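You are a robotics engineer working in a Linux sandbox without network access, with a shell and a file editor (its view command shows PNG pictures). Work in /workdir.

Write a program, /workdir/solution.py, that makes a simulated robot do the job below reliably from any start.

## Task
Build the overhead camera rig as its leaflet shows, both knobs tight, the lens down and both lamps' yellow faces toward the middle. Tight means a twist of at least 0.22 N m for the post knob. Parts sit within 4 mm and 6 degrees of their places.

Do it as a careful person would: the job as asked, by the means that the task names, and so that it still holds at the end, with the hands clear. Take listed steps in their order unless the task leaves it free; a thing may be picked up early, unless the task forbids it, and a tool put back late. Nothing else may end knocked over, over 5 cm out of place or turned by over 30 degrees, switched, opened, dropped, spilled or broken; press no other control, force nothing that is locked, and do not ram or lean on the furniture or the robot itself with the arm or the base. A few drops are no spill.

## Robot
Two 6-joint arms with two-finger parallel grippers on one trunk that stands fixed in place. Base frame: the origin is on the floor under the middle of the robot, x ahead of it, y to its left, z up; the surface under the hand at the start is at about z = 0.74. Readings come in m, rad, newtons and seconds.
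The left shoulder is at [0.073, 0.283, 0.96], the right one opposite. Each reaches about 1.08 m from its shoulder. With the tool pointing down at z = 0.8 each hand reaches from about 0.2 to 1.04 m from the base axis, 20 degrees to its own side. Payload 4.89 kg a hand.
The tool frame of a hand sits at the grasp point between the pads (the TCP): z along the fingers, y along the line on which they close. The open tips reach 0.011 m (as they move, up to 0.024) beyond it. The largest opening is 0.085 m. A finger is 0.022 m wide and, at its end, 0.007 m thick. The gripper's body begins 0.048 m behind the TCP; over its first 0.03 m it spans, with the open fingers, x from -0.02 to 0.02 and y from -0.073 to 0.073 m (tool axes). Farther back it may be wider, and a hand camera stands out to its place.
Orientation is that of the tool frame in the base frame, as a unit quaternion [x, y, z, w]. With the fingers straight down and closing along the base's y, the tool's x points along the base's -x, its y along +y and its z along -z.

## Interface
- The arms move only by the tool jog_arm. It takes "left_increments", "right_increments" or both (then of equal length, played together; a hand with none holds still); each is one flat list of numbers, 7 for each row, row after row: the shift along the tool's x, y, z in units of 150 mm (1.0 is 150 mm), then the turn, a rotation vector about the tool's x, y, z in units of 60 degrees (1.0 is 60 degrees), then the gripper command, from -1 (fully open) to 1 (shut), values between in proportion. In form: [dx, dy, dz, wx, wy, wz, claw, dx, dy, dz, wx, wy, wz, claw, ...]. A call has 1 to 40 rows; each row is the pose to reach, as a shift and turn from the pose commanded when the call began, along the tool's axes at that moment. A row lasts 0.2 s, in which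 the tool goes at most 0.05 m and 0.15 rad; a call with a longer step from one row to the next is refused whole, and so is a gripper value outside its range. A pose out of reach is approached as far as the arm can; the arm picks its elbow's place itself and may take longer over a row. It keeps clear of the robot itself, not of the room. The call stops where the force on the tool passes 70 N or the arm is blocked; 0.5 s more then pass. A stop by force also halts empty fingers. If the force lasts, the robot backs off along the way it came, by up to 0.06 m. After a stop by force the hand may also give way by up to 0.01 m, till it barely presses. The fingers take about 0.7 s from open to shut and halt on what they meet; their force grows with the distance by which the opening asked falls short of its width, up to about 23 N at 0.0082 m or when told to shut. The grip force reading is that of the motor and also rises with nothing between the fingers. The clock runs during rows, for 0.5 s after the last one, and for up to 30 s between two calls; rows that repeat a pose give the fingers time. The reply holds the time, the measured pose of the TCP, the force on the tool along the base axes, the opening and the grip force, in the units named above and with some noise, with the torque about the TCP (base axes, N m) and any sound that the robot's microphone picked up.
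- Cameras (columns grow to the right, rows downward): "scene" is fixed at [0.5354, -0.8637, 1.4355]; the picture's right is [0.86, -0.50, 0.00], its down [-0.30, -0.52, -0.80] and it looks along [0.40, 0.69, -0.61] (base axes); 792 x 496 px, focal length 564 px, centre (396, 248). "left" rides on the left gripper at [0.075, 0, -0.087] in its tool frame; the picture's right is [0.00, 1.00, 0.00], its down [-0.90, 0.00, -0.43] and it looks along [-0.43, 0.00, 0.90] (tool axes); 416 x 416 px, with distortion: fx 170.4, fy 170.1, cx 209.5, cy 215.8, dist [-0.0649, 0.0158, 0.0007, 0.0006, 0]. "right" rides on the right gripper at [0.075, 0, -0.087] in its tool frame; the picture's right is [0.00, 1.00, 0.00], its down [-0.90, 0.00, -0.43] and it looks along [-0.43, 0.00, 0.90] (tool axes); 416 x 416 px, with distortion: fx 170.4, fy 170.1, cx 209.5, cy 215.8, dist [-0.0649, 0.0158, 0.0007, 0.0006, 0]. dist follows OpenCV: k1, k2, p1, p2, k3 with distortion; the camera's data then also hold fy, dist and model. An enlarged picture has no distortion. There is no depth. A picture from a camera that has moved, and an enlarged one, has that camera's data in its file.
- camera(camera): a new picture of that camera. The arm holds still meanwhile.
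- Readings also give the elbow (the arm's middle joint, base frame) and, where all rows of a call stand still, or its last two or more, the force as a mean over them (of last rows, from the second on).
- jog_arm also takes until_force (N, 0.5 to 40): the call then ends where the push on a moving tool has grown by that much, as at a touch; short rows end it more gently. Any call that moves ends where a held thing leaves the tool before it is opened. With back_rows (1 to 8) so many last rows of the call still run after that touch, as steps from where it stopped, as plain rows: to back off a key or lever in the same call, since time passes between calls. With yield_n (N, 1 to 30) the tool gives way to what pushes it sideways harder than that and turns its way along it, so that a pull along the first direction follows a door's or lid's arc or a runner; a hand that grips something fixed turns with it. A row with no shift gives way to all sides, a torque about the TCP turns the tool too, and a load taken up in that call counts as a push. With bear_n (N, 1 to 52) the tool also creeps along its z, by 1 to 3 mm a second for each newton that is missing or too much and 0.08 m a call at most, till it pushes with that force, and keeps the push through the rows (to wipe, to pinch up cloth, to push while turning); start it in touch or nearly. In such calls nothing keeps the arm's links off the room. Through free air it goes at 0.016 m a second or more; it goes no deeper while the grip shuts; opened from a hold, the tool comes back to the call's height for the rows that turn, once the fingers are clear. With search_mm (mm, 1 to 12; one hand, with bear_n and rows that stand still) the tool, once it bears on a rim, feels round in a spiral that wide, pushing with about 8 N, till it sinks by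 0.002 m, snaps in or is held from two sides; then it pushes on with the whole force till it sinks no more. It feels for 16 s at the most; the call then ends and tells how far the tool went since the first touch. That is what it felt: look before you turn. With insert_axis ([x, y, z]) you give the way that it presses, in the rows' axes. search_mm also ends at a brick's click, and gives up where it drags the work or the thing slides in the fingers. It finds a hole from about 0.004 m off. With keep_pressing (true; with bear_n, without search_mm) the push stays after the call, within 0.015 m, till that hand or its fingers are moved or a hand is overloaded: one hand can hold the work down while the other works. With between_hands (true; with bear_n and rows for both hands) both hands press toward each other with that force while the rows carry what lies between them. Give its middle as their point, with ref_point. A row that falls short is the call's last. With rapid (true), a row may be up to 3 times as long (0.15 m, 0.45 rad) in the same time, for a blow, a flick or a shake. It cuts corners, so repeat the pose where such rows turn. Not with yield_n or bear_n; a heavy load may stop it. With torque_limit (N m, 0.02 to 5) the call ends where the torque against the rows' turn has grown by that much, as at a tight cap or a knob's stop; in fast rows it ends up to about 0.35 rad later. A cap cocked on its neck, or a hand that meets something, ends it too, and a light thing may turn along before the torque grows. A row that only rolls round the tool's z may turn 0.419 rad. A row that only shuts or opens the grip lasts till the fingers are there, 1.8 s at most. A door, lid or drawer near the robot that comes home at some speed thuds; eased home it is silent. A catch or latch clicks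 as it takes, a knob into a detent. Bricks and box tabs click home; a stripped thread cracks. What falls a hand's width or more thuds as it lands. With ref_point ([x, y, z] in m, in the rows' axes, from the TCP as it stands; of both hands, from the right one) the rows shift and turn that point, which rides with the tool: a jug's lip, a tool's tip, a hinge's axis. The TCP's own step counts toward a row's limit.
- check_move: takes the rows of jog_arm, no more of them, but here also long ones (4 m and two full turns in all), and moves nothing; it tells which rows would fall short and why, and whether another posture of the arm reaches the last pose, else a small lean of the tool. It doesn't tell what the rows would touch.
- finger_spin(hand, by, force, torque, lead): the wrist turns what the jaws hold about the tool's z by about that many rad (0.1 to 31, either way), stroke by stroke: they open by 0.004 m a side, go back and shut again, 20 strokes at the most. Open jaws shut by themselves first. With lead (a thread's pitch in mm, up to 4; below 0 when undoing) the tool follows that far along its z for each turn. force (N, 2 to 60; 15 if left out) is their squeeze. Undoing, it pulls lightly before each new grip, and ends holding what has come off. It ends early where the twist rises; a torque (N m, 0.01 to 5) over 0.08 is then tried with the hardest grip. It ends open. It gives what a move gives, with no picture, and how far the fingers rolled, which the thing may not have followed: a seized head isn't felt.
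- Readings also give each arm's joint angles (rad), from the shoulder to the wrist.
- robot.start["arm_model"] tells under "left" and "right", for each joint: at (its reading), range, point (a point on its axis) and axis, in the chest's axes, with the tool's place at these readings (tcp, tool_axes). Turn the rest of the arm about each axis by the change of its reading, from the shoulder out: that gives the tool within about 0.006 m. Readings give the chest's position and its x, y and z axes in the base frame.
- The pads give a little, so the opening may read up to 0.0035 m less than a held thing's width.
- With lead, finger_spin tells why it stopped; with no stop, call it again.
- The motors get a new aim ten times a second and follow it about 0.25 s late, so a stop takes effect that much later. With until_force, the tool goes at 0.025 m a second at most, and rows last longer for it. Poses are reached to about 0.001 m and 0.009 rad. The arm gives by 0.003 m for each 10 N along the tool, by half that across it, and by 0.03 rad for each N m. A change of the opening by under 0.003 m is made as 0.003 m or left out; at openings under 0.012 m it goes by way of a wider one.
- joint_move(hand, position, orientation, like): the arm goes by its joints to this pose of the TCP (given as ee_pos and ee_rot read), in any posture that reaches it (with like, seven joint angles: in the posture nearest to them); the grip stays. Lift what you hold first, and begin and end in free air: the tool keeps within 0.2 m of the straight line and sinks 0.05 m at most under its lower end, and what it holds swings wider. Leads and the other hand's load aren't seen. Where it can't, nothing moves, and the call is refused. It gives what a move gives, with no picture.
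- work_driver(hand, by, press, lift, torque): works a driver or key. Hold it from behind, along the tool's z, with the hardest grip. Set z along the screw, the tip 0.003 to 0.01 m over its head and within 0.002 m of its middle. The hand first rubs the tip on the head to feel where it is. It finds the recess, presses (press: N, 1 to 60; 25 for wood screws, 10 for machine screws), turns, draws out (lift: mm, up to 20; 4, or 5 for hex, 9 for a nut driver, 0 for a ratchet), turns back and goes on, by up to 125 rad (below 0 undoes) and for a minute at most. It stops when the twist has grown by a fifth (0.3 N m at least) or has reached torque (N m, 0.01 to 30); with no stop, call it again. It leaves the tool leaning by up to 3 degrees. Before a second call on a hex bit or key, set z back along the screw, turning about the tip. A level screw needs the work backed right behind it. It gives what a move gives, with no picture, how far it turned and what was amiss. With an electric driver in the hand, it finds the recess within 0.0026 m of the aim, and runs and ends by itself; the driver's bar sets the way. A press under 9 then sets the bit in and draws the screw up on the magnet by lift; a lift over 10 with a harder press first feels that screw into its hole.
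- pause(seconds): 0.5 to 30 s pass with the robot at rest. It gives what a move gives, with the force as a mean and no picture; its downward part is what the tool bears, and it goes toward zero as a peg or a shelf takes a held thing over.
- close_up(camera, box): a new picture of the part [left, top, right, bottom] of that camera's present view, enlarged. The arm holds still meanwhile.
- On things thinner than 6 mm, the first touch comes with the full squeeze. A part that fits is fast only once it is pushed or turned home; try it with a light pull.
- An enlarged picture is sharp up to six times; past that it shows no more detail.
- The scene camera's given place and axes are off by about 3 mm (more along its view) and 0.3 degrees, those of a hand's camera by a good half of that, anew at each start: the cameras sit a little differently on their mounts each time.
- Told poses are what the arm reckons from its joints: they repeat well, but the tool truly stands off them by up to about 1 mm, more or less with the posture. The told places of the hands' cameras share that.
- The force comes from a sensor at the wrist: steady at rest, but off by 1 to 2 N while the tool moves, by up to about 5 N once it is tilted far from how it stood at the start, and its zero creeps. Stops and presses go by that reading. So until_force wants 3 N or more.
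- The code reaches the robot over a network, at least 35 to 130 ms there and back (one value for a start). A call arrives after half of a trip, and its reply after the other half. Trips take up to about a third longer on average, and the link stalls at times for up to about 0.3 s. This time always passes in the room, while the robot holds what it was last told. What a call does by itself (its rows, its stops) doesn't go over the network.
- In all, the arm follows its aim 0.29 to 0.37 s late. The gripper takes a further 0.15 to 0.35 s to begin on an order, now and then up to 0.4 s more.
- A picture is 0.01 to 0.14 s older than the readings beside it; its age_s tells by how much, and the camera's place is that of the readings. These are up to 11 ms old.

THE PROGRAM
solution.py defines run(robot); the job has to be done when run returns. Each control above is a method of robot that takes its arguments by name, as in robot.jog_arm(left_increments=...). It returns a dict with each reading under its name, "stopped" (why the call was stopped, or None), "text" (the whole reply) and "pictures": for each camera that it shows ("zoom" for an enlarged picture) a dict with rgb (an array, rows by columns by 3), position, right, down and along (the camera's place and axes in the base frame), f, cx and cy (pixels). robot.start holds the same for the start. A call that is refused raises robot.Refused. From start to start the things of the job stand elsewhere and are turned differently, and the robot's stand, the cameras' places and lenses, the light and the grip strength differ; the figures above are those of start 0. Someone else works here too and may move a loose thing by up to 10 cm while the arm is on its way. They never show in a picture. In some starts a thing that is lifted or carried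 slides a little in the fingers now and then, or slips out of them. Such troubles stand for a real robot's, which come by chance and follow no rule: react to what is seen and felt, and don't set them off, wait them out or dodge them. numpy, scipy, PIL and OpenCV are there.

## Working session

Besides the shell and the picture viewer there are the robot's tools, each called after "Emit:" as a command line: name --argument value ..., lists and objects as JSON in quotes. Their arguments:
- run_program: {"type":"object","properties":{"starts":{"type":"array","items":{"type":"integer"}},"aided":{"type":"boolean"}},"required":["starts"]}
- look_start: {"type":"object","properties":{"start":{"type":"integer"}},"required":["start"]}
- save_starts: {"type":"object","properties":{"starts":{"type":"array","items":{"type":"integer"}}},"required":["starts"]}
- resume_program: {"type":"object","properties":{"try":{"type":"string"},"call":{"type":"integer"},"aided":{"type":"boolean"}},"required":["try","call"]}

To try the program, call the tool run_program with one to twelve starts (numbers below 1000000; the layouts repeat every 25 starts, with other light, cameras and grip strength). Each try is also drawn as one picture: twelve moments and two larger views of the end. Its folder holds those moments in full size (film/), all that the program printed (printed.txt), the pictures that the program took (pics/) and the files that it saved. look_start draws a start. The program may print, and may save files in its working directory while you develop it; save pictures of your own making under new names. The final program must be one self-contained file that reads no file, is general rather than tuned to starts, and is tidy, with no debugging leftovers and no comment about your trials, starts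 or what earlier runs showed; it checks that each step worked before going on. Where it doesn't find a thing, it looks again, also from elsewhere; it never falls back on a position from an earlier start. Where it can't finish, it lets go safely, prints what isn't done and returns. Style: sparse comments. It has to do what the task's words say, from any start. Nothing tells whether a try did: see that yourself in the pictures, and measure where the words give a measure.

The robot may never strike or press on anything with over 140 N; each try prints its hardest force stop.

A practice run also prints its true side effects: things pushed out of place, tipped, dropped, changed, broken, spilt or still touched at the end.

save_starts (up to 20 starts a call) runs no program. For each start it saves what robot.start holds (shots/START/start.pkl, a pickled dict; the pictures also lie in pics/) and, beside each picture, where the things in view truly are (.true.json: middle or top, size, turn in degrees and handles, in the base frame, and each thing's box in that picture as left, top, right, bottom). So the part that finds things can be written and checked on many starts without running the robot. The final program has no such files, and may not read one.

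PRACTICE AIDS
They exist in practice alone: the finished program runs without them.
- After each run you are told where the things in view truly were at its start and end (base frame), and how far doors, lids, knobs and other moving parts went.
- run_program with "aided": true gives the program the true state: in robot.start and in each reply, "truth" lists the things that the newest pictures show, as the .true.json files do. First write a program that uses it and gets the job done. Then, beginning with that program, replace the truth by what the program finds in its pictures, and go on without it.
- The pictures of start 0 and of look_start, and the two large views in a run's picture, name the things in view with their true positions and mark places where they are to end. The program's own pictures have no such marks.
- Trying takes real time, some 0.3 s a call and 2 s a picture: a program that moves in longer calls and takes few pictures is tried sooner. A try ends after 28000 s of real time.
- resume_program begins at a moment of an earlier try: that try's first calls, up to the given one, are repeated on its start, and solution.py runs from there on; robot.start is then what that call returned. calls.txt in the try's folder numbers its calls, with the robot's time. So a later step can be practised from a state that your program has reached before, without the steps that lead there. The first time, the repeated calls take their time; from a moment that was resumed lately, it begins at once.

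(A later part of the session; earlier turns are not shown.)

```bash
cd /workdir && ls && wc -l src/*
```

```text
__pycache__
build.sh
colours.pkl
dev_colour.py
dev_colour2.py
dev_common.py
dev_detect.py
dev_dims.py
dev_dims2.py
dev_mosaic.py
dev_pads.py
dev_plan.py
dev_tail.py
dims.pkl
exp
par.sh
pics
runs
scenes
shots
solution.py
src
start0
sub.py
tools_fits.py
tools_log.sh
tools_map.py
tools_plan.py
tools_resume.py
tools_sheet.py
tools_strip.py
tools_truth.py
tools_vis.py
true_poses.pkl
versions
virt.sh
    94 src/10_geometry.py
   144 src/20_shape.py
   184 src/30_parts.py
   100 src/35_kinematics.py
   216 src/40_fit.py
   290 src/45_detect.py
   174 src/50_arm.py
   281 src/55_plan.py
   396 src/60_layout.py
   378 src/70_hands.py
   326 src/80_job.py
  2583 total
```

```bash
cd /workdir && cat src/10_* src/20_* src/30_*
```

```text
"""Builds the overhead camera rig in the order of its leaflet."""
import itertools
from copy import copy
from dataclasses import dataclass, field
from functools import cached_property, lru_cache

import cv2
import numpy as np
from scipy import ndimage
from scipy.sparse.csgraph import dijkstra
from scipy.spatial import ConvexHull, KDTree
from scipy.spatial.transform import Rotation

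MM = 0.001
DEG = np.pi / 180
TABLE = 0.74
HANDS = ("left", "right")
X, Y, Z = np.eye(3)


# ---------------------------------------------------------------- geometry

def rot(vector):
    return Rotation.from_rotvec(vector).as_matrix()


def rotvec(matrix):
    return Rotation.from_matrix(matrix).as_rotvec()


def pose(R=None, p=(0, 0, 0)):
    T = np.eye(4)
    if R is not None:
        T[:3, :3] = R
    T[:3, 3] = p
    return T


def flat(x, y, z=0.0, yaw=0.0):
    return pose(rot(Z * yaw), (x, y, z))


def inverse(T):
    out = np.zeros_like(T)
    out[..., :3, :3] = np.swapaxes(T[..., :3, :3], -1, -2)
    out[..., :3, 3] = -np.einsum("...ij,...j->...i", out[..., :3, :3], T[..., :3, 3])
    out[..., 3, 3] = 1
    return out


def trued(T):
    return pose(Rotation.from_matrix(T[:3, :3]).as_matrix(), T[:3, 3])


def apply(T, points):
    return np.asarray(points) @ np.swapaxes(T[..., :3, :3], -1, -2) + (T[:3, 3] if T.ndim == 2 else T[..., None, :3, 3])


def shifted(T, offset):
    out = np.array(T)
    out[..., :3, 3] += offset
    return out


def twist(six):
    six = np.asarray(six, float)
    out = np.broadcast_to(np.eye(4), six.shape[:-1] + (4, 4)).copy()
    out[..., :3, :3] = rot(six[..., 3:])
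    out[..., :3, 3] = six[..., :3]
    return out


def untwist(T):
    return np.concatenate([T[..., :3, 3], rotvec(T[..., :3, :3])], axis=-1)


def yaw_of(T):
    return np.arctan2(T[1, 0], T[0, 0])


def wrap(angle):
    return (angle + np.pi) % (2 * np.pi) - np.pi


def norm(v):
    return np.linalg.norm(v, axis=-1)


def unit(v):
    return v / np.maximum(norm(v), 1e-12)[..., None]


def angle_between(a, b):
    return np.arccos(np.clip(np.sum(unit(a) * unit(b), axis=-1), -1, 1))


# ---------------------------------------------------------------- shapes (made in mm, kept in m)

def circle(radius, z, x=0.0, y=0.0, n=40):
    a = np.arange(n) * 2 * np.pi / n
    return np.stack([x + radius * np.cos(a), y + radius * np.sin(a), np.full(n, float(z))], axis=1)


def rectangle(hx, hy, z, x=0.0, y=0.0):
    return np.array([[x + i * hx, y + j * hy, z] for i, j in ((1, 1), (-1, 1), (-1, -1), (1, -1))], float)


class Solid:
    def __init__(self, corners, rounded=False, turned=False):
        self.corners = np.asarray(corners, float) * MM
        self.rounded = rounded
        planes = ConvexHull(self.corners).equations
        self.planes = planes[np.unique(planes.round(5), axis=0, return_index=True)[1]]
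        self.middle = (self.corners.min(0) + self.corners.max(0)) / 2
        self.half = self.corners.max(0) - self.middle
        self.fillet = self.half[0] if turned else 0.0
        self.radius = norm(self.corners - self.middle).max()

    def distance(self, points):
        """Signed distance to the upright box or cylinder round the solid."""
        q = np.abs(points - self.middle) - self.half
        x, y, z = q[..., 0] + self.fillet, q[..., 1] + self.fillet, q[..., 2]
        side = np.hypot(np.maximum(x, 0), np.maximum(y, 0)) + np.minimum(np.maximum(x, y), 0) - self.fillet
        return np.hypot(np.maximum(side, 0), np.maximum(z, 0)) + np.minimum(np.maximum(side, z), 0)

    def balls(self):
        radius = min(self.half.min(), 8 * MM)
        axes = [np.linspace(-h, h, int(np.ceil(2 * h / (15 * MM) - 0.05)) + 1) if h > MM else [0.0]
                for h in self.half - radius]
        grid = np.array(list(itertools.product(*axes)))
        if self.fillet > radius:
            grid[:, :2] *= np.minimum(1, (self.fillet - radius) / np.maximum(norm(grid[:, :2]), 1e-9))[:, None]
        return np.hstack([grid + self.middle, np.full((len(grid), 1), radius)])

    def hides(self, eye, points, skin):
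        rays = points - eye
        along = np.clip(rays @ (self.middle - eye) / np.sum(rays * rays, axis=1), 0, 1)
        near = np.flatnonzero(norm(eye + along[:, None] * rays - self.middle) < self.radius + abs(skin))
        hidden = np.zeros(len(points), bool)
        if len(near):
            start = self.planes[:, :3] @ eye + self.planes[:, 3] + skin
            slope = rays[near] @ self.planes[:, :3].T
            slope[np.abs(slope) < 1e-9] = 1e-9
            t = -start / slope
            hidden[near] = np.where(slope < 0, t, 0).max(1) < np.where(slope > 0, t, 1).min(1).clip(max=1)
        return hidden


class Shape:
    """Convex solids, which hide and collide, and the sharp or painted edges that pictures show."""

    def __init__(self):
        self.solids = []
        self.points = np.zeros((0, 3))
        self.tangents = np.zeros((0, 3))
        self.facings = np.zeros((0, 3))

    def line(self, corners, closed=True, step=1.2, facing=0):
        """Adds an edge; with facing it shows only from its right (1) or its left (-1)."""
        corners = np.asarray(corners, float)
        if closed:
            corners = np.vstack([corners, corners[:1]])
        run = np.concatenate([[0], np.cumsum(norm(np.diff(corners, axis=0)))])
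        count = max(2, int(run[-1] / step))
        at = (np.arange(count) + 0.5) * run[-1] / count
        k = np.searchsorted(run, at) - 1
        tangents = unit(corners[k + 1] - corners[k])
        self.points = np.vstack([self.points, (corners[k] + tangents * (at - run[k])[:, None]) * MM])
        self.tangents = np.vstack([self.tangents, tangents])
        self.facings = np.vstack([self.facings, facing * np.cross(tangents, Z)])
        return self

    def prism(self, *rings, edges=True):
        self.solids.append(Solid(np.vstack(rings)))
        if edges:
            for ring in rings:
                self.line(ring)
            for corners in zip(*rings):
                self.line(corners, closed=False)
        return self

    def box(self, hx, hy, z0, z1, x=0.0, y=0.0, edges=True):
        return self.prism(rectangle(hx, hy, z0, x, y), rectangle(hx, hy, z1, x, y), edges=edges)

    def soft_box(self, hx, hy, z0, z1, r):
        steps = np.linspace(0, np.pi / 2, 4)
        octant = np.unique(np.round([[np.cos(a) * np.cos(b), np.sin(a) * np.cos(b), np.sin(b)]
                                     for a in steps for b in steps], 6), axis=0)
        corner = octant * r + [hx - r, hy - r, (z1 - z0) / 2 - r]
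        corners = np.vstack([corner * s for s in itertools.product((-1, 1), repeat=3)])
        self.solids.append(Solid(corners + [0, 0, (z0 + z1) / 2], rounded=True))
        return self

    def lathe(self, profile, x=0.0, y=0.0, n=40):
        self.solids.append(Solid(np.vstack([circle(r, z, x, y, n) for r, z in profile]), rounded=True, turned=True))
        return self

    def edges(self, eye):
        """Edge points and their tangents for an eye in the shape's frame, outlines included."""
        shown = np.sum((eye - self.points) * self.facings, axis=1) >= 0
        points, tangents = [self.points[shown]], [self.tangents[shown]]
        for solid in self.solids:
            if not solid.rounded:
                continue
            ahead = unit(solid.middle - eye)
            across = unit(np.cross(ahead, X if abs(ahead[0]) < 0.8 else Y))
            rays = solid.corners - eye
            seen = rays @ np.stack([across, np.cross(ahead, across)], axis=1) / (rays @ ahead)[:, None]
            hull = solid.corners[cv2.convexHull((seen * 1000).astype(np.float32), returnPoints=False)[:, 0]]
            outline = Shape().line(hull / MM)
            points.append(outline.points)
            tangents.append(outline.tangents)
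        return np.vstack(points), np.vstack(tangents)

    def hides(self, eye, points, skin=0.3 * MM):
        hidden = np.zeros(len(points), bool)
        for solid in self.solids:
            hidden |= solid.hides(eye, points, skin)
        return hidden

    def distance(self, points):
        return np.min([solid.distance(points) for solid in self.solids], axis=0)

    @cached_property
    def balls(self):
        return np.vstack([solid.balls() for solid in self.solids])

    @cached_property
    def core(self):
        return max(self.solids, key=lambda solid: solid.half.prod())

    @cached_property
    def bounds(self):
        return np.array([self.corners.min(0), self.corners.max(0)])

    @cached_property
    def corners(self):
        return np.vstack([self.points[::20]] + [solid.corners for solid in self.solids])


# ---------------------------------------------------------------- the parts (origin at the middle of the underside)

def base_shape():
    shape = Shape().soft_box(170, 70, 0, 12, 2.5)
    for radius, facing in ((29.3, -1), (32.8, 1)):
        shape.line(circle(radius, 14.5, 0, 20)).line(circle(radius, 12.1, 0, 20), facing=facing)
    for side in (-1, 1):
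        shape.box(15.4, 15.4, 12, 40, side * 150, 20).line(rectangle(10.4, 10.4, 40, side * 150, 20))
        shape.prism(*[rectangle(half, half, z, side * 105, -35) for half, z in ((6, 12), (6, 25), (4, 28))])
    return shape


def bar_shape():
    shape = Shape().box(168, 25, 0, 10).line(circle(18.5, 10))
    shape.lathe([(5, 10), (5, 26), (3.8, 28)], 100, n=16).line(circle(3.8, 28, 100))
    for side in (-1, 1):
        shape.line(circle(5, 10, side * 150))
        shape.lathe([(3, 10), (3, 20), (1.8, 22)], side * 62, n=16).line(circle(1.8, 22, side * 62))
    return shape


def lamp_shape():
    shape = Shape().soft_box(25, 13, 18, 82, 3).box(12.8, 12.8, 0, 18)
    for half, low, high in ((22, 51.4, 78.4), (20, 28.8, 42.4)):
        shape.line([[half, -13.3, low], [half, -13.3, high], [-half, -13.3, high], [-half, -13.3, low]])
    return shape


def post_shape():
    shape = Shape().prism(rectangle(7.2, 7.2, 0), rectangle(10, 10, 3), rectangle(10, 10, 170))
    return shape.lathe([(4, 170), (4, 190.5), (2.7, 192)], n=16)


def cradle_shape():
    shape = Shape().box(70, 25, 0, 8).line(circle(18.5, 8))
    for side in (-1, 1):
        shape.box(2.5, 25, 8, 20, side * 50.5).line(circle(3.7, 8, side * 62))
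    return shape


def camera_shape():
    shape = Shape().soft_box(46.9, 27.9, 22.2, 52, 3.8).lathe([(17, 0), (17, 22.2)]).line(rectangle(30.7, 22.5, 52.4, -11.7))
    return shape.line(circle(8.3, 52.4, 33.6, -9.4)).line(circle(3.9, 52.4, 33.6, 15.3))


def microphone_shape():
    shape = Shape().lathe([(13, 0), (13, 19.6)]).lathe([(9, 19.6), (9, 61.5), (7, 66)])
    return shape.line(circle(7, 66)).line(circle(9, 19.6))


def windscreen_shape():
    return Shape().lathe([(18, 0)] + [(18 * np.cos(a), 28 + 14.7 * np.sin(a)) for a in np.linspace(0, 1.45, 7)])


def dish_shape():
    shape = Shape().lathe([(27, 0), (35.5, 9.6), (40, 15.6), (41.7, 21.6), (43.8, 29.2), (41.6, 30.7)], n=48)
    return shape.line(circle(41.9, 31, n=60)).line(circle(44, 29.5, n=60))


def knob_shape():
    def star(z):
        ring = circle(1, z, n=60)
        ring[:, :2] *= 17.7 + 2.2 * np.cos(5 * np.arctan2(ring[:, 1:2], ring[:, :1]))
        return ring
    shape = Shape().lathe([(10, 0), (10, 13)]).line(star(13)).line(star(20.6))
    shape.solids.append(Solid(np.vstack([circle(17.7, 13), circle(17.7, 20.6)]), turned=True))
    return shape


@dataclass
class Pinch:
    """The pads close along the axis on the point; reaches list how far past it the tips may go, a safe one how far they should."""
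    point: tuple
    axis: tuple
    width: float
    reaches: tuple
    cost: float = 0.0
    angles: tuple = tuple(range(0, 360, 10))
    safe: float = -np.inf


ROUND = 24
UPRIGHT, OVER, ON_SIDE, ON_END = np.zeros(3), X * np.pi, X * np.pi / 2, Y * np.pi / 2
RIM = (np.cos(16.2 * DEG), 0, -np.sin(16.2 * DEG))


@dataclass(eq=False)
class Kind:
    name: str
    count: int
    shape: Shape
    turns: int
    paint: tuple
    pinches: list
    depth: float = 0.0
    proud: float = 0.0
    gentle: bool = False
    feel: bool = True
    squash: float = np.inf
    play: tuple = (0.008, 0.008)
    rests: tuple = (UPRIGHT,)
    marks: tuple = ()
    zones: tuple = ()

    @cached_property
    def middle(self):
        return self.shape.bounds.mean(0)

    @cached_property
    def symmetries(self):
        return twist(np.outer(np.arange(self.turns) * 2 * np.pi / self.turns, [0, 0, 0, 0, 0, 1]))

    def resting(self, rest):
        """The pose on a level at height zero, with the middle over the origin."""
        T = pose(rot(rest))
        middle = apply(T, self.middle)
        return shifted(T, (-middle[0], -middle[1], -apply(T, self.shape.corners)[:, 2].min()))

    def rest_of(self, T):
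        """The number of the rest that a pose is most like."""
        return np.argmax([((T @ self.symmetries)[:, 2, :3] @ rot(rest)[2]).max() for rest in self.rests])


def patch(xs, ys, zs):
    return np.array(list(itertools.product(xs, ys, zs))) * MM


KINDS = {kind.name: kind for kind in (
    Kind("base", 1, base_shape(), 1, ("grey", "dark"), []),
    Kind("dish", 1, dish_shape(), ROUND, ("pale",), [Pinch((38.6, 0, 23.6), RIM, 6.2, (8, 4))],
         depth=3, proud=2, gentle=True, feel=False, play=(0.03, 0.03), rests=(UPRIGHT, OVER)),
    Kind("lamp", 2, lamp_shape(), 1, ("dark", "grey", "yellow"),
         [Pinch((0, 0, 62), Y, 26, (16, 8)), Pinch((0, 0, 62), X, 50, (16, 8, 3), 0.1)],
         depth=16, rests=(UPRIGHT, ON_SIDE, -ON_SIDE, ON_END, -ON_END, OVER),
         marks=(("yellow", patch(range(-15, 16, 5), [-13.5], [33, 36, 39])),)),
    Kind("hood", 2, Shape().box(28.8, 16.8, 0, 32.7).line(rectangle(25.6, 13.6, 0)), 2, ("pale",),
         [Pinch((0, 0, 21), Y, 33.6, (10, 5)), Pinch((0, 0, 21), X, 57.6, (10, 5), 0.2)],
         depth=30, feel=False, rests=(UPRIGHT, ON_SIDE, ON_END, OVER)),
    Kind("post", 2, post_shape(), 4, ("pale",),
         [Pinch((0, 0, z), Y, 20, (9.5, 8.4, 7.3, 6.2, 4, 1), abs(z - 100) / 100, safe=7.3) for z in (85, 105, 125, 145)]
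         + [Pinch((0, 0, z), Y, 20, (5, -3), 1.5, (70, 90, 110, 250, 270, 290)) for z in (15, 40, 65, 90, 125, 160)],
         depth=28, rests=(ON_END,),
         marks=(("pale", patch([-10.2], [-5, 0, 5], [7, 15, 158, 166])),
                ("wood", np.vstack([patch([-8], [-9, 9], [178, 183, 188]), patch([0], [-4, 4], [-8, -12])])))),
    Kind("bar", 1, bar_shape(), 1, ("blue",),
         [Pinch((x, 0, 5), Y, 50, (4.6, 3.4, 2, 0.5, -1.2, -3.5), abs(x) / 50, safe=4) for x in (0, -25, 25)],
         depth=22, rests=(UPRIGHT, OVER)),
    Kind("knob", 2, knob_shape(), 5, ("red",),
         [Pinch((0.3, 0, 17), X, 38.4, (9, 5)), Pinch((0, 0, 17), Y, 37.4, (9, 5, 3), 0.3),
          Pinch((0, 0, 6), Y, 20, (4, 1), 0.3, tuple(range(130, 231, 10)))],
         depth=12, proud=7, play=(0.02, 0.3), rests=(UPRIGHT, -Y * 53.5 * DEG, OVER)),
    Kind("cradle", 1, cradle_shape(), 2, ("red",),
         [Pinch((x, 0, 4), Y, 50, (3.6, 2.4, 1, -0.6, -2.5, -4), abs(x) / 50, safe=2.4) for x in (0, -25, 25)]
         + [Pinch((50.5, 0, 15), X, 5, (4, 2, 0), 2.0)],
         depth=12, rests=(UPRIGHT, OVER)),
    Kind("camera", 1, camera_shape(), 1, ("dark", "grey", "blue"),
         [Pinch((x, 0, 38), Y, 56, (10, 6, 0), abs(x) / 40) for x in (0, -26, 26, -35, 35)]
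         + [Pinch((-34, 0, 37.2), Z, 30.4, (4, 0), 0.5, tuple(range(-70, 71, 10)))],
         depth=26, rests=(UPRIGHT, Y * 38 * DEG, -Y * 38 * DEG, ON_END, -ON_END, OVER, ON_SIDE, -ON_SIDE),
         marks=(("blue", patch([-36, -30, -24], [-15, 0, 15], [52.3])), ("pale", patch([31, 36], [-12, -7], [52.3])))),
    Kind("microphone", 1, microphone_shape(), ROUND, ("dark", "grey", "pale"), [Pinch((0, 0, 45), Y, 18, (14, 7, 4, 1))],
         depth=18, rests=(UPRIGHT, ON_END + Y * 0.066), marks=(("dark", circle(13.2, 8, n=12) * MM),),
         zones=((("dark", "grey"), 0, 18), (("pale",), 58, 66))),
    Kind("windscreen", 1, windscreen_shape(), ROUND, ("yellow",), [Pinch((0, 0, 20), Y, 36, (10, 6))],
         depth=26, gentle=True, feel=False, squash=3.3, rests=(UPRIGHT, ON_END)),
)}


@dataclass(eq=False)
class Part:
    kind: Kind
    T: np.ndarray
    score: float = 0.0
    askew: bool = False

    @property
    def body(self):
        return self.kind.shape, self.T

    @property
    def middle(self):
        return apply(self.T, self.kind.middle)
```

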